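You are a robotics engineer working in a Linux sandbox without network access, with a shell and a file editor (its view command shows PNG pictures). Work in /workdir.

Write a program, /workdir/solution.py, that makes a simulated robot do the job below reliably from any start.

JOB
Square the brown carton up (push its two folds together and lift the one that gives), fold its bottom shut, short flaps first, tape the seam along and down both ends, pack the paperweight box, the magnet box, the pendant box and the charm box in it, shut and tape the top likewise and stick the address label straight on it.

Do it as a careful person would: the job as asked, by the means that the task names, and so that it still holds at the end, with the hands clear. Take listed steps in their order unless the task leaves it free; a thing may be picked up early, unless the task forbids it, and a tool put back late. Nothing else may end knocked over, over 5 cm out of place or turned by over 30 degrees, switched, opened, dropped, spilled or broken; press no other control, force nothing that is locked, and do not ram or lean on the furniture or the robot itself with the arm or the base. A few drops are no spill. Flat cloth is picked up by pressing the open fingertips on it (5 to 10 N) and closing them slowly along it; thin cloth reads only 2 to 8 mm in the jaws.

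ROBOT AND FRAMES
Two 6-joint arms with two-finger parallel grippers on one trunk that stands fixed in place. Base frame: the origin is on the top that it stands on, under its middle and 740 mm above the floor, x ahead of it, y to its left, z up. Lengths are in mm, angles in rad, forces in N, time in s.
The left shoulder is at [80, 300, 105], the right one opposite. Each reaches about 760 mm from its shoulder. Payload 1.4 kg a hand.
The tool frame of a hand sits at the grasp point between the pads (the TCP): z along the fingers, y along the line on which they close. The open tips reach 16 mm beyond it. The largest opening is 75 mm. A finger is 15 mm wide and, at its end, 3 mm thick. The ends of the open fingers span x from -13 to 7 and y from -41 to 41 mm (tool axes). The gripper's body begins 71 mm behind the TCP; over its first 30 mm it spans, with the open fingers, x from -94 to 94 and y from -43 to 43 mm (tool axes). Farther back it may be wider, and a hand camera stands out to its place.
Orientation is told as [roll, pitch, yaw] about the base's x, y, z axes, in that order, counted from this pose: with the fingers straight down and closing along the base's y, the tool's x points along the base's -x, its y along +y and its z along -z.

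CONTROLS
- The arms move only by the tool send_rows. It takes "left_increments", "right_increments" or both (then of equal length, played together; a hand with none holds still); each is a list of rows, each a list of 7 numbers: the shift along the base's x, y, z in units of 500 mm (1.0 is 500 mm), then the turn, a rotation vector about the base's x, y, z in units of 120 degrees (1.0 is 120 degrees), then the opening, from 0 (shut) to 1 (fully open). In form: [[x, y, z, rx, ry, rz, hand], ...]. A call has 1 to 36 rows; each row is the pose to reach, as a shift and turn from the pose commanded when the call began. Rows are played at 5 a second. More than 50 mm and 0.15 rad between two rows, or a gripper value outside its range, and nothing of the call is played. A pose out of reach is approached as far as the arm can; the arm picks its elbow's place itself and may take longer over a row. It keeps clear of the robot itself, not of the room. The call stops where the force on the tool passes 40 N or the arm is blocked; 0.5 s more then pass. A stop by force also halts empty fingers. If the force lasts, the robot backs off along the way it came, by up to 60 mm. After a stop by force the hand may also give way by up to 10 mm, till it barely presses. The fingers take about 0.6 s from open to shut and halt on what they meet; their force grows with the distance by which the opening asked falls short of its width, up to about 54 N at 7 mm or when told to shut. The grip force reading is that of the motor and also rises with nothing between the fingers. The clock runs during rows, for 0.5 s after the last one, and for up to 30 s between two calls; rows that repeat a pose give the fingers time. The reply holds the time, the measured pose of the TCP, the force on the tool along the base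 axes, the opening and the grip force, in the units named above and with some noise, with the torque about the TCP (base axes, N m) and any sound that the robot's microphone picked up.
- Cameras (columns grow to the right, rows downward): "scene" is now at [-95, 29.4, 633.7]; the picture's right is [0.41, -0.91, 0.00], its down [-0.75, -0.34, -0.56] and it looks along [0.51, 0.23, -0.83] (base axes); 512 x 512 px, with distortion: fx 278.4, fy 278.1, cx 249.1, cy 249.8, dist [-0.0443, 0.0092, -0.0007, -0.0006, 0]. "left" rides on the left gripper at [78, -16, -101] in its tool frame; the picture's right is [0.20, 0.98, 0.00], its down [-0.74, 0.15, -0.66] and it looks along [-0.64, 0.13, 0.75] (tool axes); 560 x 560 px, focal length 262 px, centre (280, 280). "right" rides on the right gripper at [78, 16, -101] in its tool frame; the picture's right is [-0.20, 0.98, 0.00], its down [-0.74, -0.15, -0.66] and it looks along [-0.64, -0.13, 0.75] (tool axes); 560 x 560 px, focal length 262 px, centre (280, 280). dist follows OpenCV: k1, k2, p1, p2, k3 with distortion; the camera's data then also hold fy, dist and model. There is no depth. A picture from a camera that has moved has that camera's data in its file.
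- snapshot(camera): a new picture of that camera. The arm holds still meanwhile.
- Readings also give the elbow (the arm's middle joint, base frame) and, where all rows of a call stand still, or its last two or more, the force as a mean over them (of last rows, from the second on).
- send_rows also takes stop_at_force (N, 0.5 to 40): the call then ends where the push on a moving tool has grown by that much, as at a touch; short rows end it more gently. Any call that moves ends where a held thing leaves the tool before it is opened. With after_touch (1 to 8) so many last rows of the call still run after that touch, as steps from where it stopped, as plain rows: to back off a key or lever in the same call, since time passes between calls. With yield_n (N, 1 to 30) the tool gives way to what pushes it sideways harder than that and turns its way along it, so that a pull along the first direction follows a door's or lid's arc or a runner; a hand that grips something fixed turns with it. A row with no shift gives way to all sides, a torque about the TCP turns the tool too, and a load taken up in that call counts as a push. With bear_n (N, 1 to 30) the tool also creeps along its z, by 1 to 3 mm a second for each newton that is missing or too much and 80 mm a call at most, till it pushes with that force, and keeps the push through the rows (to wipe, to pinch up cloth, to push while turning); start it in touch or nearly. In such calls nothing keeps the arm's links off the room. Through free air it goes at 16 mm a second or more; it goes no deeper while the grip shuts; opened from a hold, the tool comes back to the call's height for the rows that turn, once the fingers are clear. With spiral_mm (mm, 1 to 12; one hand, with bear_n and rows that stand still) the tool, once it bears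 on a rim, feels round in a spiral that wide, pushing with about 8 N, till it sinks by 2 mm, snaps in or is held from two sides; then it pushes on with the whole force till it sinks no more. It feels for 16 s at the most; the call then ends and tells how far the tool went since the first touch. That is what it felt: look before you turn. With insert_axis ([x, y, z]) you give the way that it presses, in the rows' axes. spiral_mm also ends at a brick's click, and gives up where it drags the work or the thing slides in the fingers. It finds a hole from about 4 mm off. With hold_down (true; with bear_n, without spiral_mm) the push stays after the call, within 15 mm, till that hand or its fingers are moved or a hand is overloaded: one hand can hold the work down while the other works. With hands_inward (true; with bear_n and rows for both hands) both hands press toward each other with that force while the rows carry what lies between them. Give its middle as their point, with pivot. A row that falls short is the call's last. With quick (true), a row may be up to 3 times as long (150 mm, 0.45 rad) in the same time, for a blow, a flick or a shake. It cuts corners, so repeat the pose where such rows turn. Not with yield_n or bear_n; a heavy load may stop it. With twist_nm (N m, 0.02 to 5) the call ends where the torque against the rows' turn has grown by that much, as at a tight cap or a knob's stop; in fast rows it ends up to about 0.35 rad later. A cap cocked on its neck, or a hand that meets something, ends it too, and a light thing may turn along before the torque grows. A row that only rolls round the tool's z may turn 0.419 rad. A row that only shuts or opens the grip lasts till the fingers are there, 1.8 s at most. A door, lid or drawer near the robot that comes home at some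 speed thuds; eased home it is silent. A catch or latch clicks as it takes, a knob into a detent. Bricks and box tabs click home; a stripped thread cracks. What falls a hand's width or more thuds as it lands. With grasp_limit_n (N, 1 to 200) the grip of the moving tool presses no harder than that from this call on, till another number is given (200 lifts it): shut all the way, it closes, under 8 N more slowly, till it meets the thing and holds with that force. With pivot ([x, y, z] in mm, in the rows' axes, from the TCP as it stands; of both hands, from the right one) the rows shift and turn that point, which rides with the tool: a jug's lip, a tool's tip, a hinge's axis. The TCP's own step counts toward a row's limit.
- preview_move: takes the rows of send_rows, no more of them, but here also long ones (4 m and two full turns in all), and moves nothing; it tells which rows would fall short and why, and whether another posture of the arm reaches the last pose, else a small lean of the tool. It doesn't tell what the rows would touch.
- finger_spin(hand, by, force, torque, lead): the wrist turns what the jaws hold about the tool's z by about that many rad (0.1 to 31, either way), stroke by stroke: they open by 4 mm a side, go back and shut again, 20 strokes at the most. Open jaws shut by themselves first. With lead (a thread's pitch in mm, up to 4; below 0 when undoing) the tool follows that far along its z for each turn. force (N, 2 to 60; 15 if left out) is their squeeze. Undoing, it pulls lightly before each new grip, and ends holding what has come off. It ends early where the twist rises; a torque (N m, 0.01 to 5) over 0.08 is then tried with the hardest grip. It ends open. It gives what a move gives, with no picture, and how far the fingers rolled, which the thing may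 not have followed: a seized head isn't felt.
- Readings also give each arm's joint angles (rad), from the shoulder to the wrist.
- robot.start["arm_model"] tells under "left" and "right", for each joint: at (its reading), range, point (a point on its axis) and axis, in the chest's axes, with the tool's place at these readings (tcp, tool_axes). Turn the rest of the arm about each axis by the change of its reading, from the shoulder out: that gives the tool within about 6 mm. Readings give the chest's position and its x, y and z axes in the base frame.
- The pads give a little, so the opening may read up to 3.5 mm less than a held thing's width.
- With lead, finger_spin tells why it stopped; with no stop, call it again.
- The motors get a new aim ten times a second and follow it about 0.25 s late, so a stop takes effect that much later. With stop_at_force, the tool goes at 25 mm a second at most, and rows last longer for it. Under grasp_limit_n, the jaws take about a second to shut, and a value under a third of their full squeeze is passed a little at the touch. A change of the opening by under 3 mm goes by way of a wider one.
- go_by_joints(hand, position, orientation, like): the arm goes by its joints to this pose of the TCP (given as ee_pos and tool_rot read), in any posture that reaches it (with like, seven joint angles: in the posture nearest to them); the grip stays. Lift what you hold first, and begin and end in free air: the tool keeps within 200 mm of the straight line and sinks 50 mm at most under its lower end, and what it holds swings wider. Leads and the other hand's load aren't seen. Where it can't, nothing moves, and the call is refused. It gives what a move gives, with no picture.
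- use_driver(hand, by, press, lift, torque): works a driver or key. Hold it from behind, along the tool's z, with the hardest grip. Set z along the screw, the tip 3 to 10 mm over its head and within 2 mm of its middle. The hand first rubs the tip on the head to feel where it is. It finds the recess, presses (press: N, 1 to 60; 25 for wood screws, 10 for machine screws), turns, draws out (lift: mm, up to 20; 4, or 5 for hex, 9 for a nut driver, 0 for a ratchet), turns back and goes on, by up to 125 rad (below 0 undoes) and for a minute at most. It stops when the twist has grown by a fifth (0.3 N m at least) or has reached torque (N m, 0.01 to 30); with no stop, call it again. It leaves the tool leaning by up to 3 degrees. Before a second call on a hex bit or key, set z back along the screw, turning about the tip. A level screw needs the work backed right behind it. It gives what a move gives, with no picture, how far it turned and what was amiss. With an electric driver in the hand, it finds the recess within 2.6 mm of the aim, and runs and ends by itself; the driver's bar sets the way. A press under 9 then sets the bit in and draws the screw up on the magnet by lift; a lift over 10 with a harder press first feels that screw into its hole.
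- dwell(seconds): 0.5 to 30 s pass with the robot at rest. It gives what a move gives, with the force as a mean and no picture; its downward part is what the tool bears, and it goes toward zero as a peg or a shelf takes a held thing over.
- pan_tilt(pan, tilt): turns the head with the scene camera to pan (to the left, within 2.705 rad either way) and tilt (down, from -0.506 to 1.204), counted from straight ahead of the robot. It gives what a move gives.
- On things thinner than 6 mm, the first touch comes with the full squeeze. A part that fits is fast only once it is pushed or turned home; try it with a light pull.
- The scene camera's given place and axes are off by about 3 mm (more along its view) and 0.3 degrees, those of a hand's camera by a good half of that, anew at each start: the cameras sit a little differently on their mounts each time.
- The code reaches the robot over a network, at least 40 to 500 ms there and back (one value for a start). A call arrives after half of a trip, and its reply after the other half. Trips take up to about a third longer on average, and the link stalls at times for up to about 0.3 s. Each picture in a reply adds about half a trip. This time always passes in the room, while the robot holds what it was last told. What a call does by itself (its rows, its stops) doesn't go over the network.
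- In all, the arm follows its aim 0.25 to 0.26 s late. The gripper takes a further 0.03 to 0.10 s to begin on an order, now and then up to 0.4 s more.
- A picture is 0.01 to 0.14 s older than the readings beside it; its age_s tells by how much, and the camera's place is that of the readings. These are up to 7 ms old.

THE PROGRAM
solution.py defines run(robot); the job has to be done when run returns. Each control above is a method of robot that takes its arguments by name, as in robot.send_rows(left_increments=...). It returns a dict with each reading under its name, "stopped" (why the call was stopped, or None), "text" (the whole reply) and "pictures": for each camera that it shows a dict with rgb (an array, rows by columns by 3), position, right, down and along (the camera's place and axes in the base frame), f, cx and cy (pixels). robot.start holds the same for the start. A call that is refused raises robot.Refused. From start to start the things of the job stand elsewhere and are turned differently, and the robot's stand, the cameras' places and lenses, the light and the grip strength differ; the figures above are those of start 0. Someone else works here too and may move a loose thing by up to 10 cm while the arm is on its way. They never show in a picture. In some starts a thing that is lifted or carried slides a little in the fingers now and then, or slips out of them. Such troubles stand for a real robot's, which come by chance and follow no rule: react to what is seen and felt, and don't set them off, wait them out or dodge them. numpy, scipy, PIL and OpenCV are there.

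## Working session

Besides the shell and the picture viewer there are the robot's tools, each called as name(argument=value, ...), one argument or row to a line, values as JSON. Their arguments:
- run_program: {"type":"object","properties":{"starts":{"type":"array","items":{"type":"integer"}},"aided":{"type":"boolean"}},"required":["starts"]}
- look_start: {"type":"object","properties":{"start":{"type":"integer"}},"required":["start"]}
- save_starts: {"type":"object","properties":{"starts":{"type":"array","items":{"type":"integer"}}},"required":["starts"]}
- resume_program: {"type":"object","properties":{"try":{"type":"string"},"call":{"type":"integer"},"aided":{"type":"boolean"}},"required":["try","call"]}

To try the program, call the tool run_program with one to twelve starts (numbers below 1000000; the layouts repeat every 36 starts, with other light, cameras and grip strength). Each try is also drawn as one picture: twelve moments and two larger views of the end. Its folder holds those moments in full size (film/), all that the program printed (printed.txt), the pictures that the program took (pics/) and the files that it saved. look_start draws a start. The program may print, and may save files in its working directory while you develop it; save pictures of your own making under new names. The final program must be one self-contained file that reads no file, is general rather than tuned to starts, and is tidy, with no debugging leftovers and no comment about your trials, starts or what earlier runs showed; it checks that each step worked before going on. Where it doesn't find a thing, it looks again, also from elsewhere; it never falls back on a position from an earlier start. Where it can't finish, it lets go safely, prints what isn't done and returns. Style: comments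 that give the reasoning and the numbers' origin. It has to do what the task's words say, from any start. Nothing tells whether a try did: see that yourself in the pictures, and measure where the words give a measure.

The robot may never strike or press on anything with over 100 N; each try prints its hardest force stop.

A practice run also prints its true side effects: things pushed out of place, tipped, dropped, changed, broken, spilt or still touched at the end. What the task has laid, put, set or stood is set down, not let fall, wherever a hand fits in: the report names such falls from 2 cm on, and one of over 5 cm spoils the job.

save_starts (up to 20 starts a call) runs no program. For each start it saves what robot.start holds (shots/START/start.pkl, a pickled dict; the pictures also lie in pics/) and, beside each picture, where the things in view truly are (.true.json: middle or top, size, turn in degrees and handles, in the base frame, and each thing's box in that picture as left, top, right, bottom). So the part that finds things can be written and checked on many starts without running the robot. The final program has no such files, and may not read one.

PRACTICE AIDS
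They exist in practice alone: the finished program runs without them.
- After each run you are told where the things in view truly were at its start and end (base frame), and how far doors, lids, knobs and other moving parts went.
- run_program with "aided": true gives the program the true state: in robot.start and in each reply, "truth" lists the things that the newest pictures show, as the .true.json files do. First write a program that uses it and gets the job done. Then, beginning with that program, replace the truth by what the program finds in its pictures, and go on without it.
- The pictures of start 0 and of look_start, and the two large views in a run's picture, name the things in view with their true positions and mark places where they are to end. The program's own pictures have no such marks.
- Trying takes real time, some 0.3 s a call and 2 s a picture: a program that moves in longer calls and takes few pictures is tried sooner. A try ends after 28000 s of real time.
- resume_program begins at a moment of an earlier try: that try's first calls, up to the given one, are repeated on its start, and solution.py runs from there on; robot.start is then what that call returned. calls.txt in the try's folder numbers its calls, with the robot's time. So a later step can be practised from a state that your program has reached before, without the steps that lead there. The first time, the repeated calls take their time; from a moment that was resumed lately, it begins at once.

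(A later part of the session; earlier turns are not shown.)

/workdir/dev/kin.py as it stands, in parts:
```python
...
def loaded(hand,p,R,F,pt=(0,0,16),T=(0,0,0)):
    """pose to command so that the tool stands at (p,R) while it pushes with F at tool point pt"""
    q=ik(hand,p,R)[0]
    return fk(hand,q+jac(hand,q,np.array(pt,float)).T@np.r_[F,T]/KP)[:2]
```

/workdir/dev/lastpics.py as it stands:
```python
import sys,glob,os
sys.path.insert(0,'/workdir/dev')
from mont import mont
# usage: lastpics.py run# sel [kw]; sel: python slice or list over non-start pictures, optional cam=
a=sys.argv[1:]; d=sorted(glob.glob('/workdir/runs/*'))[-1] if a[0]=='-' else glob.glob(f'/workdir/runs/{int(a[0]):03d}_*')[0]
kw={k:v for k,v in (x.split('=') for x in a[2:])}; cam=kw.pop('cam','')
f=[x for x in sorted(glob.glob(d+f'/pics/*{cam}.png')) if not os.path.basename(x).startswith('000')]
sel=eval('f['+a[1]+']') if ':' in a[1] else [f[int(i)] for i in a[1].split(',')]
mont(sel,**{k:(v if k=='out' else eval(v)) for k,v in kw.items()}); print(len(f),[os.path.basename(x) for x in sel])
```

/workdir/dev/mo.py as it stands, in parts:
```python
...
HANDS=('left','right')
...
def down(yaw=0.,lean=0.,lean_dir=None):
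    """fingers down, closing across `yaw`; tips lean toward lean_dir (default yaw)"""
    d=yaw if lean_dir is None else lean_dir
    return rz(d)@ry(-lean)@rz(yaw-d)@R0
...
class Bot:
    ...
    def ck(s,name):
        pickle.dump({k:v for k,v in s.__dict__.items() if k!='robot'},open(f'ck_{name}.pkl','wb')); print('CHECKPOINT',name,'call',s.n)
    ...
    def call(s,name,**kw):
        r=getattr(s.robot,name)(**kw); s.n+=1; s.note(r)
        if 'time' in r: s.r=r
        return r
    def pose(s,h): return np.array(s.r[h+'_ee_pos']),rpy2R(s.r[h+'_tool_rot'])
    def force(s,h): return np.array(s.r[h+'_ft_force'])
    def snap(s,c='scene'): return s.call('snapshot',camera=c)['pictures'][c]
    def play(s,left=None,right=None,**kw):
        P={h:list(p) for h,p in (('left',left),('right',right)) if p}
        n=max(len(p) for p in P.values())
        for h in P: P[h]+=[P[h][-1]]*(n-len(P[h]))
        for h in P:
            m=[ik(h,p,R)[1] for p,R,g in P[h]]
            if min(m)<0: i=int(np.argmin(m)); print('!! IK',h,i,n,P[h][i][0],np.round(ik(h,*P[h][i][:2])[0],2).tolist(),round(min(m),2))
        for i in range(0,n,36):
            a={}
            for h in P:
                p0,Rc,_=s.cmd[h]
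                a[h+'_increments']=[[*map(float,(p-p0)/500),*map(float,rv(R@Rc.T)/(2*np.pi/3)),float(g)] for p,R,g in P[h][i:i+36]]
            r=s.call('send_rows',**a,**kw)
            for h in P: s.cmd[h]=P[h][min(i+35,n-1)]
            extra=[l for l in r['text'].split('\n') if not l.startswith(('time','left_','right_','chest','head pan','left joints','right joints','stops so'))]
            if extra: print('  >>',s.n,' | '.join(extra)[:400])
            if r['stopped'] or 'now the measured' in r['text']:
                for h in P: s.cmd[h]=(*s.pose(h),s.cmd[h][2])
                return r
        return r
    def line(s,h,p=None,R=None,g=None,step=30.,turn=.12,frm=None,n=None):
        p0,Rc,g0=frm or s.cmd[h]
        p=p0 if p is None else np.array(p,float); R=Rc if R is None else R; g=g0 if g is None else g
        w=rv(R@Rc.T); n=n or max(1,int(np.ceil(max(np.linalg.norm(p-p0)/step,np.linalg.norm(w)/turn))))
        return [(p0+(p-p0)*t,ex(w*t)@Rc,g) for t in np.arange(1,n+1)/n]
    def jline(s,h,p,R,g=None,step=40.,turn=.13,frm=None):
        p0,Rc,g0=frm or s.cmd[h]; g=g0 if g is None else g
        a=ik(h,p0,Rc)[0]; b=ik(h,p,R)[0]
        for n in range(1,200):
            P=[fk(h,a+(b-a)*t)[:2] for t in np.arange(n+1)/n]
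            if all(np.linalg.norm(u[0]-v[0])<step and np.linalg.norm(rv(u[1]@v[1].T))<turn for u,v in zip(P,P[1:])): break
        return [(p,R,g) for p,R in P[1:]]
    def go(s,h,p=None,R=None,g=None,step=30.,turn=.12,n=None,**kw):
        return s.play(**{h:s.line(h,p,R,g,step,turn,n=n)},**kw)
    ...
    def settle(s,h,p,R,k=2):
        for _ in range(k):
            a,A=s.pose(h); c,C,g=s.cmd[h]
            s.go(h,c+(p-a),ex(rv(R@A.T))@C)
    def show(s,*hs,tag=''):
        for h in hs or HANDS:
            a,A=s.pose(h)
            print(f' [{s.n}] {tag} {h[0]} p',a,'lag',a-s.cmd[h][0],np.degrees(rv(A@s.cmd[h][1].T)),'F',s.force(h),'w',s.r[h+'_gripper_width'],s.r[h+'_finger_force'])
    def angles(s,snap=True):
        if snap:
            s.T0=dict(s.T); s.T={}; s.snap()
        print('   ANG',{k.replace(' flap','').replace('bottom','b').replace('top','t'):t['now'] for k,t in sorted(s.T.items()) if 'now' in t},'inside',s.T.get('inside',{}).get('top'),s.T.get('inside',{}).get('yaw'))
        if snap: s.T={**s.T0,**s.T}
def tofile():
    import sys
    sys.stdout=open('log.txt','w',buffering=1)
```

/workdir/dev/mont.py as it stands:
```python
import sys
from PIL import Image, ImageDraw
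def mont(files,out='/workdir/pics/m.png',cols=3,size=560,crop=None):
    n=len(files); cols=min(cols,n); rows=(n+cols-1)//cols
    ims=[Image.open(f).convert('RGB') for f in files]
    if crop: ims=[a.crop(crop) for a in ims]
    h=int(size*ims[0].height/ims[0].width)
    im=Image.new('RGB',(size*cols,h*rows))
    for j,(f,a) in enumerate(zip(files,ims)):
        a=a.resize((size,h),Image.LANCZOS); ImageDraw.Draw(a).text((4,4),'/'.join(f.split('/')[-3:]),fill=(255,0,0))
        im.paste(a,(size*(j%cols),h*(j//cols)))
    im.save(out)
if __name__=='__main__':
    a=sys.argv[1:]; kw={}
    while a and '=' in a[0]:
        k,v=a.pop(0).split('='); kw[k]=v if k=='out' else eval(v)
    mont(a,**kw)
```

resume_program(
  try="005_start13",
  call=14,
  aided=true,
)

```text
start 13: the program ran to its end; ended at 159 s after 99 calls; force stops 0; side effects: none; picture: runs/008_start13/film.png
truly, at the start (base frame, mm): brown carton middle [247.0, -187.0, 2.0], turned 98.0 degrees; paperweight box middle [182.0, -502.0, 28.0], turned -129.0 degrees; brown carton inside top [292.0, -181.0, 74.0], turned 98.0 degrees; magnet box middle [115.0, -576.0, 28.0], turned -137.0 degrees; pendant box middle [257.0, -568.0, 28.0], turned -134.0 degrees; charm box middle [190.0, -643.0, 28.0], turned -126.0 degrees; address label middle [277.0, 312.0, 75.0], turned 121.0 degrees; brown carton left bottom flap middle [333.0, -205.0, 8.0], turned to 0.0 degrees (shut 90.0, open 0.0); label feeder middle [254.0, 299.0, 38.0], turned 121.0 degrees; brown carton front bottom flap middle [333.0, -175.0, 2.0], turned to 0.0 degrees (shut 90.0, open 0.0); brown carton left wall middle [252.0, -217.0, 8.0], turned to 2.0 degrees (shut 90.0, open 0.0); brown carton left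 top flap middle [170.0, -229.0, 8.0], turned to 0.0 degrees (shut 90.0, open 0.0); brown carton front top flap middle [162.0, -199.0, 2.0], turned to 0.0 degrees (shut 90.0, open 0.0); red tape gun middle [208.0, 115.0, 29.0], turned -175.0 degrees; brown carton back bottom flap middle [313.0, -37.0, 11.0], turned to 0.0 degrees (shut 90.0, open 0.0); brown carton back wall middle [228.0, -49.0, 11.0], turned to 178.0 degrees (shut 90.0, open 0.0)
truly, at the end (base frame, mm): brown carton middle [241.0, -160.0, 2.0], turned 96.0 degrees; paperweight box middle [182.0, -502.0, 28.0], turned -129.0 degrees; brown carton inside top [286.0, -156.0, 74.0], turned 96.0 degrees; magnet box middle [115.0, -576.0, 28.0], turned -137.0 degrees; pendant box middle [257.0, -568.0, 28.0], turned -134.0 degrees; charm box middle [190.0, -643.0, 28.0], turned -126.0 degrees; address label middle [277.0, 312.0, 75.0], turned 121.0 degrees; red tape gun middle [195.0, 160.0, 29.0], turned -168.0 degrees; brown carton right wall middle [224.0, 9.0, 4.0], turned to 2.0 degrees (shut 90.0, open 0.0); brown carton left wall middle [244.0, -190.0, 8.0], turned to 2.0 degrees (shut 90.0, open 0.0); brown carton back wall middle [227.0, -21.0, 11.0], turned to 178.0 degrees (shut 90.0, open 0.0); brown carton right top flap middle [142.0, 0.0, 4.0], turned to -0.0 degrees (shut 90.0, open 0.0); brown carton left top flap middle [162.0, -199.0, 8.0], turned to 0.0 degrees (shut 90.0, open 0.0); brown carton left bottom flap middle [326.0, -182.0, 8.0], turned to 0.0 degrees (shut 90.0, open 0.0); brown carton back bottom flap middle [313.0, -13.0, 11.0], turned to 0.0 degrees (shut 90.0, open 0.0); brown carton back top flap middle [142.0, -30.0, 11.0], turned to 0.0 degrees (shut 90.0,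 open 0.0)
truly, parts that move: brown carton left bottom flap turns from 90 (shut) to 0 (open) degrees: 0 at the start, 0 to 0 on the way, 0 at the end; brown carton front bottom flap turns from 90 (shut) to 0 (open) degrees: 0 at the start, 0 to 0 on the way, 0 at the end; brown carton left wall turns from 90 (shut) to 0 (open) degrees: 2 at the start, 2 to 2 on the way, 2 at the end; brown carton left top flap turns from 90 (shut) to 0 (open) degrees: 0 at the start, 0 to 0 on the way, 0 at the end; brown carton front top flap turns from 90 (shut) to 0 (open) degrees: 0 at the start, 0 to 0 on the way, 0 at the end; brown carton back bottom flap turns from 90 (shut) to 0 (open) degrees: 0 at the start, 0 to 0 on the way, 0 at the end; brown carton back wall turns from 90 (shut) to 0 (open) degrees: 178 at the start, 178 to 178 on the way, 178 at the end; brown carton back top flap turns from 90 (shut) to 0 (open) degrees: 0 at the start, 0 to 0 on the way, 0 at the end
```

```bash
cd /workdir; dev/log 140 | grep -v "stopped in row.*changed by" | sed -e "s/'back b.*'back wall'/bw/" -e "s/'front b.*'left wall'/lw/";  python3 dev/lastpics.py - -3: size=512 cols=4
```

```text
/workdir/runs/008_start13 18:45
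ATTEMPT 0 0 0 0 16 ('left', 'right')
  table left 17.1 [212.3  68.   17.1]
  table right 15.8 [ 265.4 -306.8   15.8]
 [21] 8.0 l p [211.7  53.9  18.6] lag [-21.2  49.9 -13.2] [12.2  4.4 -1. ] F [-1.9  7.6  0.3] w 0.0 38.7
 [21] 8.0 r p [ 262.8 -291.5   16.2] lag [  6.  -28.7  -1.5] [-8.3 -1.9  0.6] F [-0.5 -6.8 -0.7] w 0.1 33.7
 [22] 16 l p [210.9  50.6  19.3] lag [-39.4  96.1 -38.5] [23.8  8.1 -1.1] F [-3.9 16.5 -0.6] w 0.0 38.2
 [22] 16 r p [ 262.2 -290.5   16.3] lag [ 13.6 -56.2  -7. ] [-15.8  -3.9   2.1] F [  1.7 -15.1  -0.4] w 0.1 33.3
   ANG {bw: 178.0, lw: 2.0} in
 [24]  l p [211.4  50.   42.2] lag [-36.6  92.6 -42.7] [22.9  7.6 -1.3] F [-2.9 15.5 -2.7] w 0.0 38.3
   ANG {bw: 178.0, lw: 2.0} in
 [27]  r p [ 261.7 -290.7   42.4] lag [ 12.7 -56.4 -11. ] [-15.8  -3.2   2.3] F [  3.  -14.6  -1.2] w 0.1 33.5
   ANG {bw: 178.0, lw: 2.0} in
   ANG {bw: 178.0, lw: 2.0} in
ATTEMPT 35 35 0 0 18 ('left', 'right')
  table left 30.0 [214.2  62.3  30. ]
  table right 18.0 [ 269.  -334.5   18. ]
 [38] 9.0 l p [229.1  13.4  52.6] lag [-1.7  3.9 -6.6] [1.2 0.3 0.2] F [ 0.3  0.7 -2. ] w 0.0 38.2
 [38] 9.0 r p [ 256.2 -285.6   34.4] lag [ 2.8 -1.8 -1.2] [-0.2 -1.  -0.1] F [-0.5 -0.7  1. ] w 0.1 33.7
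 [39] 18 l p [242.  -14.7  87.5] lag [-0.7  3.7 -7.9] [1.2 0.7 0.6] F [ 1.6  0.7 -1.4] w 0.0 39.2
 [39] 18 r p [ 245.  -258.6   55.5] lag [ 2.6 -2.2 -2.1] [-0.1 -0.8 -0.2] F [ 0.8 -1.8 -0.7] w 0.1 33.6
   ANG {bw: 178.0, lw: 2.0} in
 [41]  l p [240.8 -14.3 115.5] lag [ 0.8  1.7 -7.2] [0.6 0.  0.5] F [ 0.3 -0.5 -2.3] w 0.0 38.6
   ANG {bw: 178.0, lw: 2.0} in
 [44]  r p [ 242.4 -257.3   82.6] lag [-2.  -0.2 -5.1] [ 0.5  1.  -0.2] F [-0.5 -0.4 -2.3] w 0.1 33.8
   ANG {bw: 178.0, lw: 2.0} in
   ANG {bw: 178.0, lw: 2.0} in
ATTEMPT 35 35 5 0 18 ('left', 'right')
  table left 33.8 [218.2  74.1  41.8]
  table right 17.5 [ 263.5 -320.9   17.5]
 [58] 9.0 l p [230.8  28.4  64.2] lag [-1.8  5.  -4.8] [1.  0.3 0.3] F [-1.4  0.6 -2.3] w 0.0 38.6
 [58] 9.0 r p [ 250.4 -272.9   33.5] lag [ 2.  -1.9 -1. ] [-0.8 -0.6  0.4] F [ 0.5 -0.9  1.1] w 0.1 33.6
 [59] 18 l p [241.4   1.9  96.6] lag [-1.6  4.8 -5.3] [1.2 0.4 0.1] F [-0.3  0.5 -2. ] w 0.0 38.4
 [59] 18 r p [ 239.  -246.2   54. ] lag [ 1.1 -1.6 -1.6] [-0.7 -0.8  0.3] F [ 0.6 -1.8  1. ] w 0.1 34.0
   ANG {bw: 178.0, lw: 2.0} in
 [61]  l p [241.5   1.1 123.9] lag [ 0.9  2.  -5.4] [ 0.2 -0.5  0.2] F [-0.3  0.5 -2.3] w 0.0 38.1
   ANG {bw: 178.0, lw: 2.0} in
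 [64]  r p [ 236.2 -244.5   81.4] lag [-3.7  0.7 -4.3] [0.1 1.4 0.3] F [-0.6 -0.3 -1.9] w 0.1 33.7
   ANG {bw: 178.0, lw: 2.0} in
   ANG {bw: 178.0, lw: 2.0} in
ATTEMPT 35 35 6 2 22 ('left', 'right')
  table left 37.0 [222.2  90.7  44.1]
  table right 17.2 [ 256.7 -303.7   20.4]
 [81] 11.0 l p [232.7  43.5  67.9] lag [-3.6  6.6 -6.9] [1.2 1.2 0.2] F [ 0.5 -0.3 -1.8] w 0.0 38.9
 [81] 11.0 r p [ 246.6 -249.3   41.5] lag [ 2.  -0.5  0.8] [-0.2 -0.8  0.3] F [-0.4 -1.8  1. ] w 0.1 33.5
 [82] 22 l p [242.6  15.  104.6] lag [-3.1  6.8 -7.6] [1.5 1.1 0.2] F [ 0.3  1.1 -0.5] w 0.0 38.6
 [82] 22 r p [ 236.1 -220.3   65.6] lag [ 2.1 -0.8 -0.6] [-0.1 -1.2  0.2] F [ 0.7 -0.6  1.2] w 0.1 33.8
   ANG {bw: 178.0, lw: 2.0} in
 [84]  l p [240.5  14.6 132.9] lag [-2.4  4.4 -6.5] [0.7 0.4 0.2] F [ 0.1  0.8 -1. ] w 0.0 38.5
   ANG {bw: 178.0, lw: 2.0} in
 [87]  r p [ 233.2 -218.7   91.5] lag [-2.9  1.3 -4.8] [0.4 1.  0.3] F [ 0.3  0.3 -1.1] w 0.1 33.4
   ANG {bw: 178.0, lw: 2.0} in
   ANG {bw: 178.0, lw: 2.0} in
ATTEMPT 50 45 4 0 25 ('left', 'right')
  table left 46.3 [222.3  87.4  50.4]
  table right 17.2 [ 256.2 -301.5   17.2]
 [101] 12.5 l p [230.9  51.3  66.6] lag [ -1.5   6.5 -10.8] [2.3 0.6 0.5] F [ 1.9  1.2 -2.1] w 0.0 38.5
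 [101] 12.5 r p [ 243.9 -252.    42.4] lag [ 1.7 -2.7 -0.7] [-0.5 -0.8  0.1] F [ 1.1 -1.1  0.6] w 0.1 33.8
 [102] 25 l p [236.8  32.4  97.7] lag [ -1.6   6.4 -11.3] [2.1 0.5 0.8] F [-1.8  0.  -0.9] w 0.0 38.6
 [102] 25 r p [ 236.1 -224.6   70.2] lag [ 1.  -2.8 -2.8] [-0.4 -0.9 -0.1] F [ 0.7 -1.   0.1] w 0.1 33.3
   ANG {bw: 178.0, lw: 2.0} in
 [104]  l p [236.7  32.8 125.4] lag [  1.4   5.  -11.2] [ 1.6 -0.4  0.8] F [ 0.5  0.5 -1.5] w 0.0 38.8
   ANG {bw: 178.0, lw: 2.0} in
 [107]  r p [ 234.7 -223.5   98.2] lag [-2.8 -0.9 -4.6] [0.3 1.1 0.1] F [ 0.2  0.4 -1.8] w 0.1 33.4
   ANG {bw: 178.0, lw: 2.0} in
   ANG {bw: 178.0, lw: 2.0} in
CHECKPOINT pop call 111
23 ['126_scene.png', '127_left.png', '128_right.png']
```

View /workdir/pics/m.png

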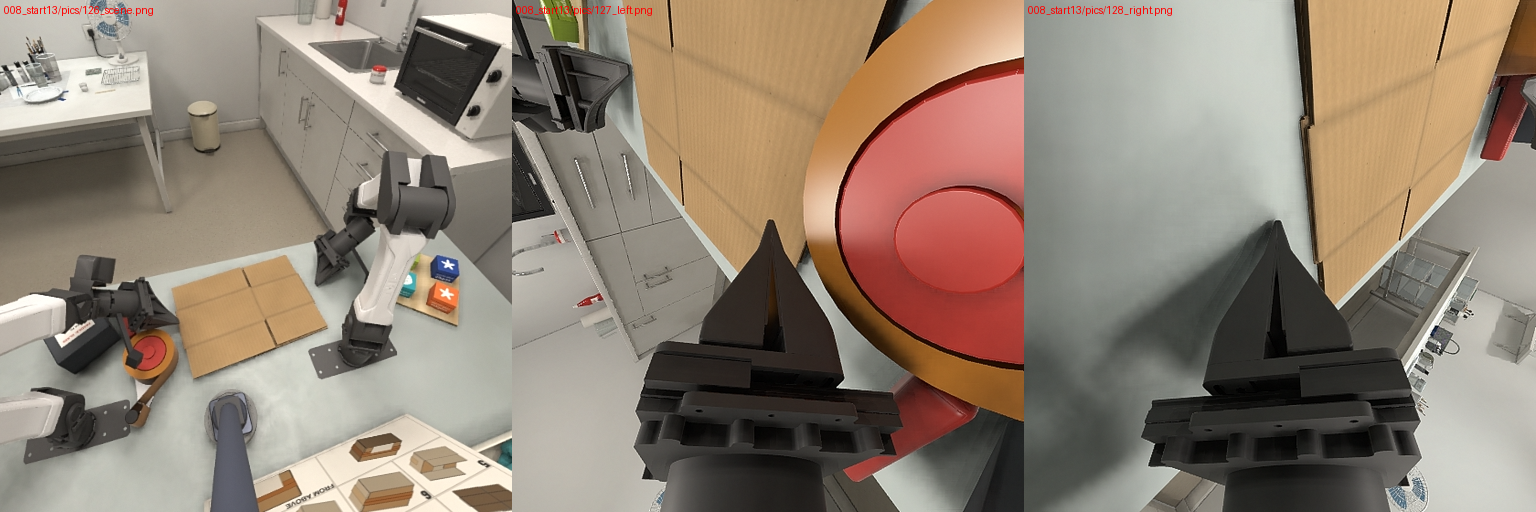

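```bash
cd /workdir; cat > solution.py <<'E'
import sys; sys.path.insert(0,'/workdir/dev')
from mo import *
def run(robot):
    tofile()
    b=Bot(robot)
    def cart():
        ins=b.T['inside']; a=np.radians(ins['yaw']); u=np.array([np.cos(a),np.sin(a),0]); w=np.array([np.sin(a),-np.cos(a),0])
        c=np.array(ins['top']); c[2]=0; c=c-w*45.5
        return a,u,w,c-u*100,c+u*240
    a,u,w,A,B=cart()
    m=(A+B)/2; R=down(a-np.pi/2)
    b.play(right=b.jline('right',m+[0,0,70],R,1),left=b.jline('left',np.array([330,150,130.]),down(-.3),0))
    b.go('right',m+[0,0,35]); b.go('right',*loaded('right',m+[0,0,27],R,[0,0,-6]),n=4); b.show('right')
    b.go('right',*loaded('right',m+[10,-75,27],down(0),[0,-3,-6]),step=8,turn=.03); b.show('right')
    b.go('right',b.pose('right')[0]+[0,0,50],down(0),g=0); b.angles()
    b.ck('dragged')
    def attempt(leanB,leanA,hB,hA,F,lift):
        a,u,w,A,B=cart()
        print('ATTEMPT',leanB,leanA,hB,hA,F,lift)
        R={'left':down(a-np.pi/2,np.radians(leanB),a+np.pi),'right':down(a-np.pi/2,np.radians(leanA),a)}
        d={'left':-u,'right':u}; tip={'left':B+u*16,'right':A-u*16}; hh={'left':hB,'right':hA}
        b.play(**{h:b.line(h,tip[h]+[0,0,40]-R[h][:,2]*16,R[h]) for h in HANDS})
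        b.play(**{h:b.line(h,tip[h]+[0,0,12]-R[h][:,2]*16,R[h]) for h in HANDS})
        P={}
        for h in HANDS:
            b.go(h,b.cmd[h][0]-[0,0,30],step=4,stop_at_force=4)
            z=b.pose(h)[0][2]
            if hh[h]:
                p=b.pose(h)[0]+[0,0,hh[h]]
                b.go(h,p+[0,0,3]); b.settle(h,p,R[h],1)
            print('  table',h,z,b.pose(h)[0])
        P0={h:b.pose(h) for h in HANDS}
        b.play(**{h:b.line(h,b.cmd[h][0]+d[h]*22,step=5) for h in HANDS})
        P={h:(b.pose(h)[0],R[h]) for h in HANDS}
        for f in (F/2,F):
            b.play(**{h:b.line(h,*loaded(h,*P[h],d[h]*f),n=5) for h in HANDS}); b.show(tag=str(f))
        b.angles()
        if b.T['left wall']['now']>10: return True
        b.snap('left'); b.snap('right')
        b.play(**{h:b.line(h,*P0[h],step=25,turn=.1) for h in HANDS}); b.angles()
    for a in [(30,30,0,0,18,HANDS),(30,30,5,0,20,HANDS),(35,35,7,2,24,HANDS)]:
        if attempt(*a): break
    b.ck('pop')
E
sed -i "s/            if extra: print/            extra=[l for l in extra if 'changed by as much' not in l]\n            if extra: print/" dev/mo.py
python3 - <<'E'
import re
s=open('/workdir/dev/mo.py').read()
s=s.replace("""print('   ANG',{k.replace(' flap','').replace('bottom','b').replace('top','t'):t['now'] for k,t in sorted(s.T.items()) if 'now' in t},'inside'""","""print('   ANG',' '.join(''.join(x[0] for x in k.split()[:2])+f"={t['now']:.0f}" for k,t in sorted(s.T.items()) if 'now' in t),'inside'""")
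open('/workdir/dev/mo.py','w').write(s)
E
```

```text
(no output)
```

run_program(
  starts=[13],
  aided=true,
)

```text
start 13: the program ran to its end; ended at 59 s after 48 calls; force stops 0; side effects: order carton left is still touched; picture: runs/009_start13/film.png
truly, at the start (base frame, mm): brown carton middle [247.0, -187.0, 2.0], turned 98.0 degrees; paperweight box middle [182.0, -502.0, 28.0], turned -129.0 degrees; brown carton inside top [292.0, -181.0, 74.0], turned 98.0 degrees; magnet box middle [115.0, -576.0, 28.0], turned -137.0 degrees; pendant box middle [257.0, -568.0, 28.0], turned -134.0 degrees; charm box middle [190.0, -643.0, 28.0], turned -126.0 degrees; address label middle [277.0, 312.0, 75.0], turned 121.0 degrees; brown carton left bottom flap middle [333.0, -205.0, 8.0], turned to 0.0 degrees (shut 90.0, open 0.0); label feeder middle [254.0, 299.0, 38.0], turned 121.0 degrees; brown carton front bottom flap middle [333.0, -175.0, 2.0], turned to 0.0 degrees (shut 90.0, open 0.0); brown carton left wall middle [252.0, -217.0, 8.0], turned to 2.0 degrees (shut 90.0, open 0.0); brown carton left top flap middle [170.0, -229.0, 8.0], turned to 0.0 degrees (shut 90.0, open 0.0); brown carton front top flap middle [162.0, -199.0, 2.0], turned to 0.0 degrees (shut 90.0, open 0.0); red tape gun middle [208.0, 115.0, 29.0], turned -175.0 degrees; brown carton back bottom flap middle [313.0, -37.0, 11.0], turned to 0.0 degrees (shut 90.0, open 0.0); brown carton back wall middle [228.0, -49.0, 11.0], turned to 178.0 degrees (shut 90.0, open 0.0)
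truly, at the end (base frame, mm): brown carton middle [246.0, -288.0, 2.0], turned 93.0 degrees; paperweight box middle [182.0, -502.0, 28.0], turned -129.0 degrees; brown carton inside top [290.0, -286.0, 74.0], turned 93.0 degrees; magnet box middle [115.0, -576.0, 28.0], turned -137.0 degrees; pendant box middle [257.0, -568.0, 28.0], turned -134.0 degrees; charm box middle [190.0, -643.0, 28.0], turned -126.0 degrees; address label middle [277.0, 312.0, 75.0], turned 121.0 degrees; brown carton left wall middle [247.0, -318.0, 8.0], turned to 2.0 degrees (shut 90.0, open 0.0); brown carton left top flap middle [165.0, -322.0, 8.0], turned to 0.0 degrees (shut 90.0, open 0.0); brown carton right wall middle [237.0, -118.0, 4.0], turned to 2.0 degrees (shut 90.0, open 0.0); brown carton left bottom flap middle [330.0, -314.0, 8.0], turned to 0.0 degrees (shut 90.0, open 0.0); red tape gun middle [207.0, 116.0, 29.0], turned -175.0 degrees; brown carton front top flap middle [160.0, -292.0, 2.0], turned to 0.2 degrees (shut 90.0, open 0.0); brown carton back wall middle [239.0, -148.0, 11.0], turned to 178.0 degrees (shut 90.0, open 0.0); brown carton front bottom flap middle [332.0, -284.0, 2.0], turned to 0.1 degrees (shut 90.0, open 0.0); brown carton right bottom flap middle [320.0, -114.0, 4.0], turned to -0.0 degrees (shut 90.0, open 0.0)
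truly, parts that move: brown carton left bottom flap turns from 90 (shut) to 0 (open) degrees: 0 at the start, 0 to 0 on the way, 0 at the end; brown carton front bottom flap turns from 90 (shut) to 0 (open) degrees: 0 at the start, 0 to 0.1 on the way, 0.1 at the end; brown carton left wall turns from 90 (shut) to 0 (open) degrees: 2 at the start, 2 to 2 on the way, 2 at the end; brown carton left top flap turns from 90 (shut) to 0 (open) degrees: 0 at the start, 0 to 0 on the way, 0 at the end; brown carton front top flap turns from 90 (shut) to 0 (open) degrees: 0 at the start, 0 to 0.2 on the way, 0.2 at the end; brown carton back bottom flap turns from 90 (shut) to 0 (open) degrees: 0 at the start, 0 to 0 on the way, 0 at the end; brown carton back wall turns from 90 (shut) to 0 (open) degrees: 178 at the start, 178 to 178 on the way, 178 at the end; brown carton back top flap turns from 90 (shut) to 0 (open) degrees: 0 at the start, 0 to 0 on the way, 0 at the end
```

```bash
cd /workdir; dev/log 140 ;  python3 dev/lastpics.py - -4: size=450 cols=4
```

```text
/workdir/runs/009_start13 18:47
 [3]  r p [ 238.5 -117.7   28.7] lag [0.6 2.8 9.7] [ 1.  -0.2  0.1] F [ 0.4 -0.9  4.8] w 74.9 0.0
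 [4]  r p [ 248.2 -192.2   28. ] lag [ 5.4 16.1  8.1] [ 3.8 -1.1 -0.4] F [1.2 3.3 6.1] w 75.0 0.1
   ANG bb=0 bt=0 bw=178 fb=0 ft=0 lb=0 lt=0 lw=2 inside [292.0, -269.0, 74.0] 93.0
CHECKPOINT dragged call 6
ATTEMPT 30 30 0 0 18 ('left', 'right')
  table left 11.8 [235.3  -7.8  11.8]
  table right 18.4 [ 255.  -397.3   18.4]
 [12] 9.0 l p [234.2 -26.9  13.8] lag [-13.7  38.4 -31. ] [10.3  3.8  1.1] F [ 0.3  8.4 -0.6] w 0.0 37.9
 [12] 9.0 r p [ 254.8 -380.8   18.9] lag [ 13.7 -36.8 -17.7] [-10.   -5.2   2.9] F [ 0.  -7.9  0.6] w 0.0 38.5
 [13] 18 l p [233.7 -29.1  15.5] lag [-21.9  71.5 -69.1] [20.3  7.6  3.1] F [-1.9 17.6 -0.4] w 0.0 38.9
 [13] 18 r p [ 255.3 -379.    20. ] lag [ 24.5 -68.4 -40.8] [-18.7 -10.6   6.4] F [  1.5 -16.1  -0.3] w 0.0 38.0
   ANG bb=0 bt=0 bw=178 fb=0 ft=0 lb=0 lt=0 lw=2 inside [293.0, -276.0, 74.0] 93.0
   ANG bb=0 bt=0 bw=178 fb=0 lb=0 lt=0 lw=2 rt=-0 rw=2 inside [291.0, -269.0, 74.0] 92.0
ATTEMPT 30 30 5 0 20 ('left', 'right')
  table left 11.9 [236.6  -6.9  17.2]
  table right 18.7 [ 250.4 -395.6   18.7]
 [26] 10.0 l p [234.5 -24.7  14.9] lag [-13.9  42.3 -35.5] [11.7  4.5  1.4] F [4.4 6.4 3.1] w 0.0 38.8
 [26] 10.0 r p [ 249.9 -379.1   19.9] lag [ 13.8 -40.1 -19.3] [-11.1  -5.4   3.1] F [ 0.4 -9.5  1.1] w 0.0 37.8
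 [27] 20 l p [233.9 -27.   16.6] lag [-21.   77.8 -77.8] [22.6  8.4  3.9] F [ 2.2 15.7  1.1] w 0.0 38.4
 [27] 20 r p [ 250.2 -377.3   20.2] lag [ 24.2 -74.4 -46.6] [-20.9 -11.4   7.6] F [  0.9 -16.1   1.2] w 0.0 37.8
   ANG bb=0 bt=0 bw=178 fb=0 ft=0 lb=0 lt=0 lw=2 rt=-0 rw=2 inside [291.0, -274.0, 74.0] 93.0
   ANG bb=0 bt=0 bw=178 ft=0 lb=0 lt=0 lw=2 rt=-0 rw=2 inside [288.0, -267.0, 74.0] 93.0
ATTEMPT 35 35 7 2 24 ('left', 'right')
  table left 10.7 [226.3  -1.9  18.6]
  table right 19.3 [ 248.7 -395.5   21.6]
 [42] 12.0 l p [237.8 -57.9  49.6] lag [ -3.    7.1 -12.6] [2.7 2.  0.2] F [ 2.6 -1.6 -1.2] w 0.0 38.3
 [42] 12.0 r p [ 234.2 -335.8   50.6] lag [ 0.6 -4.2 -1.1] [-0.9 -0.8  0.2] F [-0.3 -0.4  2. ] w 0.0 38.9
!! IK right 4 5 [ 225.7 -293.9   87.7] [-0.57, 0.35, 2.08, 1.54, -0.76, -0.69] -0.0
 [43] 24 l p [245.2 -96.5 102. ] lag [ -2.1   6.2 -14.4] [2.8 2.1 0.3] F [-0.3  0.9 -1.8] w 0.0 38.7
 [43] 24 r p [ 225.4 -296.8   84.7] lag [-0.3 -2.9 -3. ] [-0.8 -0.8  0.1] F [ 1.2 -1.6  0.8] w 0.0 38.4
   ANG bb=0 bt=0 bw=178 fb=0 ft=0 lb=0 lt=0 lw=2 rt=-0 rw=2 inside [290.0, -285.0, 74.0] 93.0
   ANG bw=178 fb=0 ft=0 lb=0 lt=0 lw=2 rb=-0 rw=2 inside [290.0, -286.0, 74.0] 93.0
CHECKPOINT pop call 48
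13 ['051_scene.png', '052_left.png', '053_right.png', '055_scene.png']
```

View /workdir/pics/m.png

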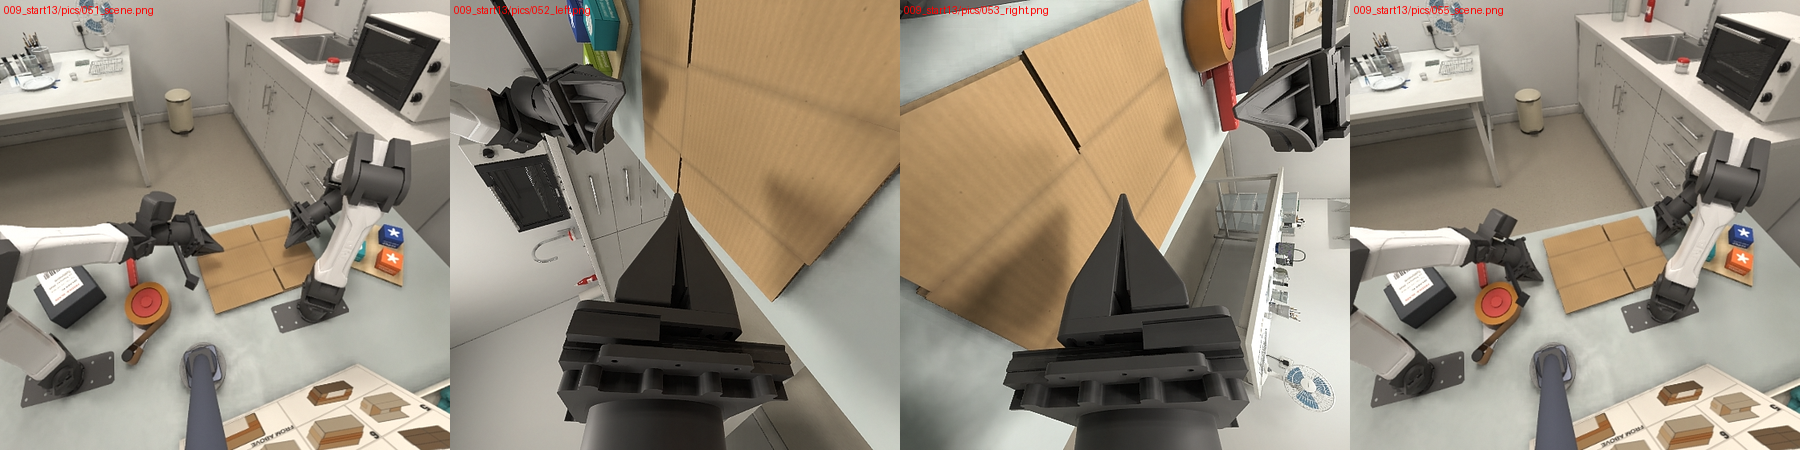

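```bash
cd /workdir; python3 dev/lastpics.py - 2,3,6,7 size=480 cols=4 "crop=(180,100,380,320)"; python3 - <<'E'
from PIL import Image
a=Image.open('/workdir/pics/m.png')
b=Image.open('/workdir/runs/008_start13/pics/128_right.png').crop((270,100,400,330)).resize((520,920),Image.LANCZOS).rotate(90,expand=True)
c=Image.open('/workdir/runs/004_start13/pics/015_left.png').crop((330,80,460,200)).resize((563,520),Image.LANCZOS)
o=Image.new('RGB',(a.width,a.height+520)); o.paste(a,(0,0)); o.paste(b,(0,a.height)); o.paste(c,(930,a.height)); o.save('/workdir/pics/m.png')
E
```

```text
13 ['018_left.png', '019_right.png', '034_left.png', '035_right.png']
```

View /workdir/pics/m.png

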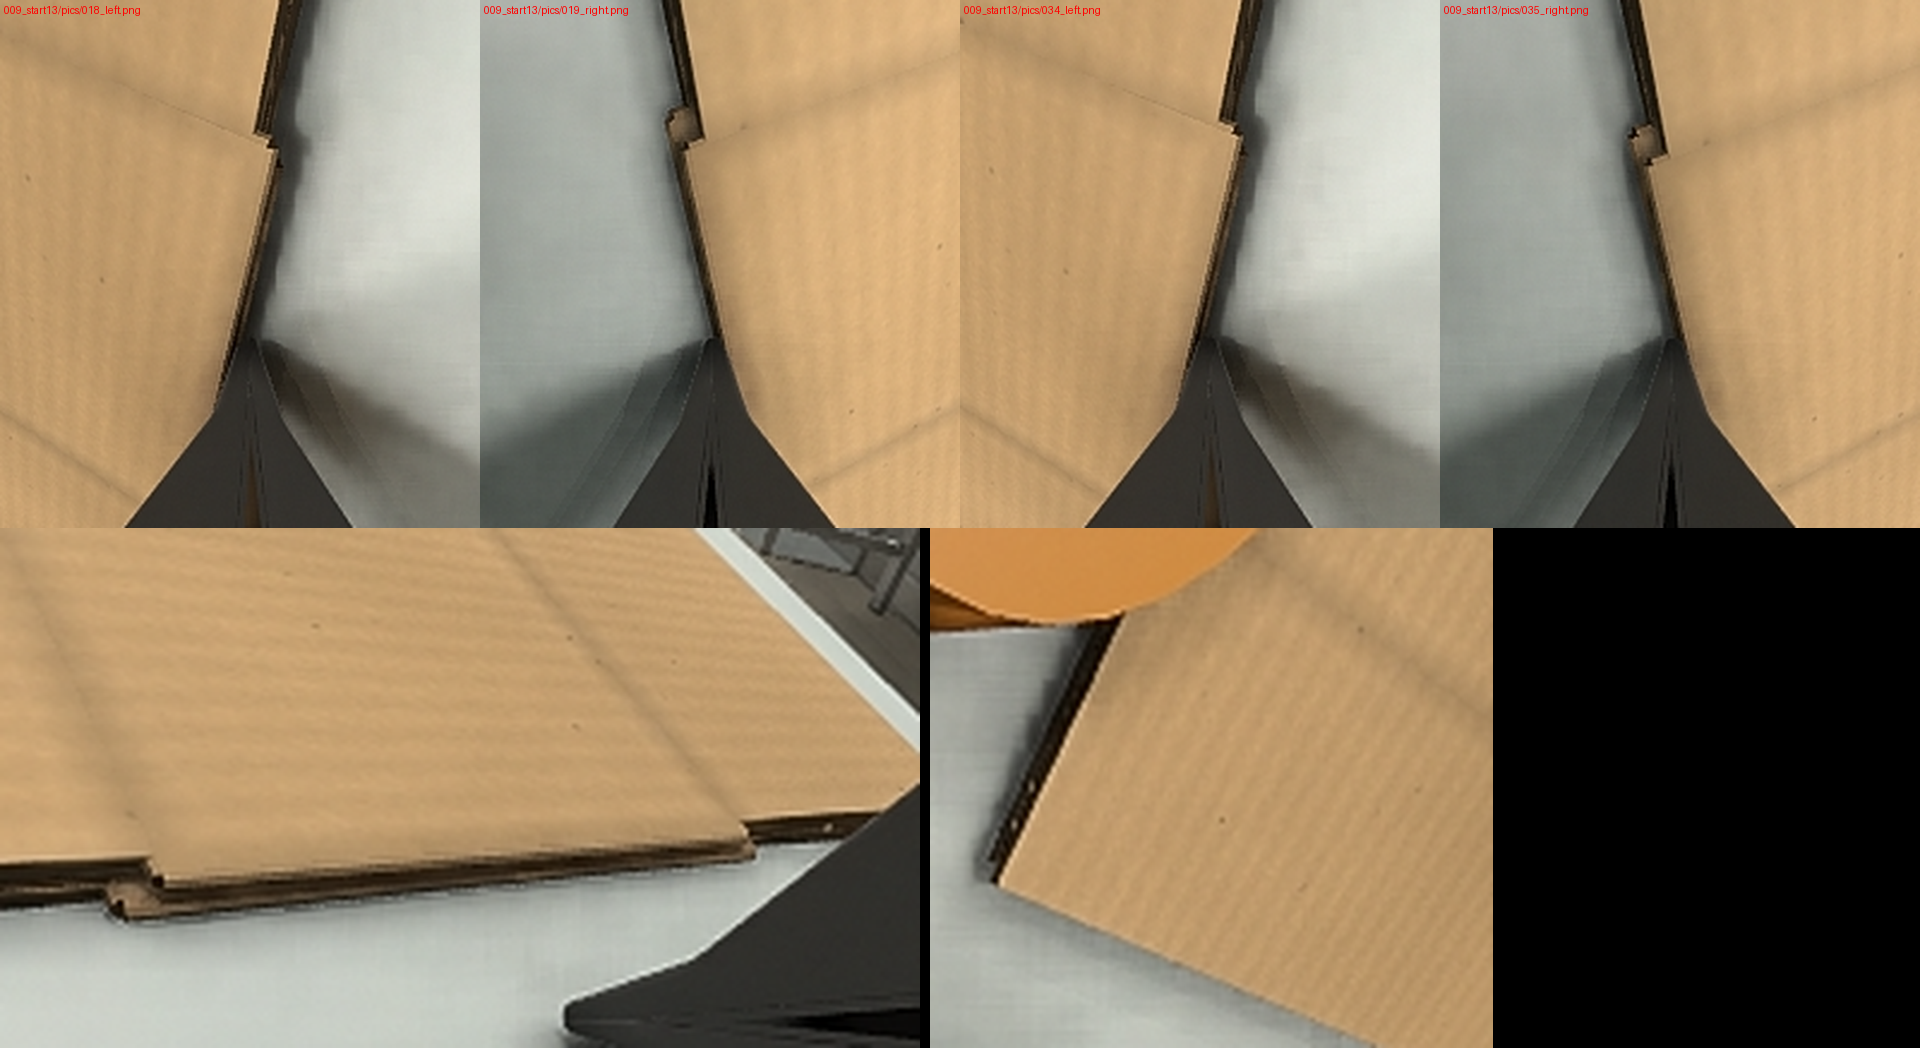

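```bash
cd /workdir; cat > solution.py <<'E'
import sys; sys.path.insert(0,'/workdir/dev')
from mo import *
def run(robot):
    tofile()
    b=Bot(robot,('009_start13','dragged'))
    def cart():
        ins=b.T['inside']; a=np.radians(ins['yaw']); u=np.array([np.cos(a),np.sin(a),0]); w=np.array([np.sin(a),-np.cos(a),0])
        c=np.array(ins['top']); c[2]=0; c=c-w*45.5
        return a,u,w,c-u*100,c+u*240
    def attempt(leanB,leanA,hB,hA,F):
        a,u,w,A,B=cart()
        print('ATTEMPT',leanB,leanA,hB,hA,F)
        R={'left':down(a-np.pi/2,np.radians(leanB),a+np.pi),'right':down(a-np.pi/2,np.radians(leanA),a)}
        d={'left':-u,'right':u}; tip={'left':B+u*16,'right':A-u*16}; hh={'left':hB,'right':hA}
        b.play(**{h:b.line(h,tip[h]+[0,0,40]-R[h][:,2]*16,R[h]) for h in HANDS})
        b.play(**{h:b.line(h,tip[h]+[0,0,12]-R[h][:,2]*16,R[h]) for h in HANDS})
        Z={}
        for h in HANDS:
            b.go(h,b.cmd[h][0]-[0,0,30],step=4,stop_at_force=4)
            z=Z[h]=b.pose(h)[0][2]
            if hh[h]:
                p=b.pose(h)[0]+[0,0,hh[h]]
                b.go(h,p+[0,0,3]); b.settle(h,p,R[h],1)
        P0={h:b.pose(h) for h in HANDS}
        b.play(**{h:b.line(h,b.cmd[h][0]+d[h]*24,step=5) for h in HANDS})
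        P={h:(b.pose(h)[0],R[h]) for h in HANDS}
        print('  heights',[round(P[h][0][2]-Z[h],1) for h in HANDS])
        b.play(**{h:b.line(h,*loaded(h,*P[h],d[h]*10),n=5) for h in HANDS})
        d0=np.linalg.norm(b.pose('left')[0]-b.pose('right')[0])
        P['left']=(P['left'][0]+[0,0,25],R['left'])
        for f in (10,15,20,F):
            b.play(**{h:b.line(h,*loaded(h,*P[h],d[h]*f),n=5) for h in HANDS}); 
            dd=d0-np.linalg.norm(b.pose('left')[0]-b.pose('right')[0])
            print('  F',f,'closer',round(dd,1),b.pose('left')[0],b.force('left'),b.pose('right')[0],b.force('right'))
            if dd>15: break
        b.angles()
        if b.T['left wall']['now']>4: return True
        b.play(**{h:b.line(h,*P0[h],step=25,turn=.1) for h in HANDS}); b.angles()
    for a in [(40,40,0,0,24),(40,40,3,0,24),(40,40,5,0,24),(40,40,7,0,24)]:
        if attempt(*a): break
    b.ck('pop')
E
```

```text
(no output)
```

resume_program(
  try="009_start13",
  call=6,
  aided=true,
)

```text
start 13: the program ran to its end; ended at 46 s after 26 calls; force stops 0; side effects: order carton is still touched; order carton right is still touched; order carton back is still touched; order carton left is still touched; picture: runs/010_start13/film.png
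truly, at the start (base frame, mm): brown carton middle [247.0, -187.0, 2.0], turned 98.0 degrees; paperweight box middle [182.0, -502.0, 28.0], turned -129.0 degrees; brown carton inside top [292.0, -181.0, 74.0], turned 98.0 degrees; magnet box middle [115.0, -576.0, 28.0], turned -137.0 degrees; pendant box middle [257.0, -568.0, 28.0], turned -134.0 degrees; charm box middle [190.0, -643.0, 28.0], turned -126.0 degrees; address label middle [277.0, 312.0, 75.0], turned 121.0 degrees; brown carton left bottom flap middle [333.0, -205.0, 8.0], turned to 0.0 degrees (shut 90.0, open 0.0); label feeder middle [254.0, 299.0, 38.0], turned 121.0 degrees; brown carton front bottom flap middle [333.0, -175.0, 2.0], turned to 0.0 degrees (shut 90.0, open 0.0); brown carton left wall middle [252.0, -217.0, 8.0], turned to 2.0 degrees (shut 90.0, open 0.0); brown carton left top flap middle [170.0, -229.0, 8.0], turned to 0.0 degrees (shut 90.0, open 0.0); brown carton front top flap middle [162.0, -199.0, 2.0], turned to 0.0 degrees (shut 90.0, open 0.0); red tape gun middle [208.0, 115.0, 29.0], turned -175.0 degrees; brown carton back bottom flap middle [313.0, -37.0, 11.0], turned to 0.0 degrees (shut 90.0, open 0.0); brown carton back wall middle [228.0, -49.0, 11.0], turned to 178.0 degrees (shut 90.0, open 0.0)
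truly, at the end (base frame, mm): brown carton middle [247.0, -284.0, 2.0], turned 94.0 degrees; paperweight box middle [182.0, -502.0, 28.0], turned -129.0 degrees; brown carton inside top [292.0, -281.0, 74.0], turned 94.0 degrees; magnet box middle [115.0, -576.0, 28.0], turned -137.0 degrees; charm box middle [190.0, -643.0, 28.0], turned -126.0 degrees; address label middle [277.0, 312.0, 75.0], turned 121.0 degrees; brown carton left wall middle [249.0, -317.0, 22.0], turned to 13.4 degrees (shut 90.0, open 0.0); brown carton back wall middle [238.0, -148.0, 38.0], turned to 166.6 degrees (shut 90.0, open 0.0); brown carton left bottom flap middle [332.0, -311.0, 22.0], turned to 0.0 degrees (shut 90.0, open 0.0); brown carton left top flap middle [167.0, -322.0, 22.0], turned to 0.0 degrees (shut 90.0, open 0.0); brown carton right top flap middle [154.0, -122.0, 18.0], turned to -0.1 degrees (shut 90.0, open 0.0); brown carton back top flap middle [152.0, -154.0, 38.0], turned to 0.1 degrees (shut 90.0, open 0.0); brown carton front bottom flap middle [333.0, -279.0, 2.0], turned to 0.0 degrees (shut 90.0, open 0.0); brown carton front top flap middle [161.0, -290.0, 2.0], turned to 0.2 degrees (shut 90.0, open 0.0); brown carton back bottom flap middle [324.0, -143.0, 38.0], turned to 0.1 degrees (shut 90.0, open 0.0); red tape gun middle [208.0, 115.0, 29.0], turned -175.0 degrees
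truly, parts that move: brown carton left bottom flap turns from 90 (shut) to 0 (open) degrees: 0 at the start, 0 to 0 on the way, 0 at the end; brown carton front bottom flap turns from 90 (shut) to 0 (open) degrees: 0 at the start, 0 to 0.1 on the way, 0 at the end; brown carton left wall turns from 90 (shut) to 0 (open) degrees: 2 at the start, 2 to 13.4 on the way, 13.4 at the end; brown carton left top flap turns from 90 (shut) to 0 (open) degrees: 0 at the start, 0 to 0 on the way, 0 at the end; brown carton front top flap turns from 90 (shut) to 0 (open) degrees: 0 at the start, 0 to 0.2 on the way, 0.2 at the end; brown carton back bottom flap turns from 90 (shut) to 0 (open) degrees: 0 at the start, 0 to 0.1 on the way, 0.1 at the end; brown carton back wall turns from 90 (shut) to 0 (open) degrees: 178 at the start, 166.6 to 178 on the way, 166.6 at the end; brown carton back top flap turns from 90 (shut) to 0 (open) degrees: 0 at the start, 0 to 0.1 on the way, 0.1 at the end
```

```bash
cd /workdir; dev/log 140
```

```text
/workdir/runs/010_start13 18:51
ATTEMPT 40 40 0 0 24
  heights [np.float64(0.5), np.float64(-1.0)]
  F 10 closer 0.3 [234.1 -25.1  31.9] [-1.8 10.3 -3. ] [ 254.  -381.5   19.6] [ 0.1 -8.3  0.3]
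  F 15 closer 1.7 [233.4 -26.   34.7] [-1.9 15.3 -2.4] [ 254.3 -380.8   19.7] [ -0.3 -12.7   0. ]
  F 20 closer 5.0 [232.6 -27.5  36.7] [-1.9 18.6  0.3] [ 253.5 -379.    19.9] [  1.7 -16.6  -0.1]
!! IK right 4 5 [ 236.  -304.    84.4] [-0.6, 0.45, 2.01, 1.59, -0.78, -0.76] -0.05
  >> 16 right hand out of reach, approached as far as the arm can: row 2 (row 2: joint 4 at its end (1 is at the shoulder); short by 4.0 mm 
  F 24 closer 5.7 [232.5 -27.9  37.2] [-2.3 21.3 -0.5] [ 253.2 -378.6   19.7] [  1.2 -18.6   2. ]
   ANG bb=0 bt=0 bw=178 fb=0 ft=0 lb=0 lt=0 lw=2 inside [293.0, -280.0, 80.0] 93.0
!! IK right 0 6 [ 239.  -319.7   73.6] [-0.62, 0.45, 1.98, 1.55, -0.73, -0.77] -0.01
   ANG bb=0 bt=0 bw=178 fb=0 ft=0 lb=0 lt=0 lw=2 inside [293.0, -275.0, 74.0] 93.0
ATTEMPT 40 40 3 0 24
  heights [np.float64(4.5), np.float64(-0.6)]
  F 10 closer -0.3 [234.6 -32.   36. ] [-0.4  8.  -2.1] [ 257.7 -389.6   21.3] [-1.  -7.2  0.1]
  F 15 closer 3.0 [233.1 -33.9  40. ] [-1.7 12.5 -0.8] [ 257.8 -387.9   21.7] [  0.5 -11.8   0.2]
!! IK right 4 5 [ 242.3 -324.5   72.5] [-0.63, 0.48, 1.95, 1.57, -0.73, -0.79] -0.03
  >> 30 right hand out of reach, approached as far as the arm can: row 4 (row 4: joint 4 at its end (1 is at the shoulder); short by 4.0 mm 
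  F 20 closer 4.6 [232.8 -35.3  43.8] [-1.5 16.9 -0.1] [ 258.  -387.4   21.7] [  0.6 -16.3  -0.3]
!! IK right 4 5 [ 241.5 -313.7   85.1] [-0.62, 0.48, 1.96, 1.62, -0.77, -0.78] -0.08
  >> 31 right hand out of reach, approached as far as the arm can: row 2 (row 2: joint 4 at its end (1 is at the shoulder); short by 4.0 mm 
  F 24 closer 6.4 [232.8 -36.2  46.1] [ 0.2 17.5  1.8] [ 256.7 -386.4   21.1] [  2.3 -19.1   0.9]
   ANG bb=0 bt=0 bw=167 fb=0 ft=0 lb=0 lt=0 lw=13 rt=-0 inside [292.0, -281.0, 74.0] 94.0
CHECKPOINT pop call 32
```

```bash
cd /workdir; cat > solution.py <<'E'
import sys; sys.path.insert(0,'/workdir/dev')
from mo import *
def run(robot):
    tofile()
    b=Bot(robot,('010_start13','pop'))
    a=np.radians(94); u=np.array([np.cos(a),np.sin(a),0]); up=np.array([0,0,1.])
    RL=down(a-np.pi/2,np.radians(40),a+np.pi); RR=down(a-np.pi/2,np.radians(40),a)
    pl=b.pose('left')[0]; pr=b.pose('right')[0]; t0=np.radians(13.4)
    def at(t): return pl+140*((np.cos(t)-np.cos(t0))*u+(np.sin(t)-np.sin(t0))*up)
    b.cmd['right']=(*b.cmd['right'][:2],0)
    b.play(left=b.line('left',*loaded('left',pl,RL,-u*8),n=5),right=b.line('right',*loaded('right',pr,RR,u*8),n=5)); b.show(); b.angles()
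    for t,f in [(25,4),(40,2),(60,1.5),(75,1),(90,1)]:
        R=down(a-np.pi/2,np.radians(40+t*.2),a+np.pi)
        b.play(left=b.line('left',*loaded('left',at(np.radians(t))+[0,0,5-t*.15],R,-u*f),n=6),right=b.line('right',*loaded('right',pr,RR,u*f),n=6)); b.show(tag=str(t)); b.angles()
    b.snap('left'); b.snap('right')
    b.ck('up')
    b.go('left',b.cmd['left'][0]+u*60); b.angles()
    b.call('dwell',seconds=5); b.angles()
    b.ck('free')
E
```

```text
(no output)
```

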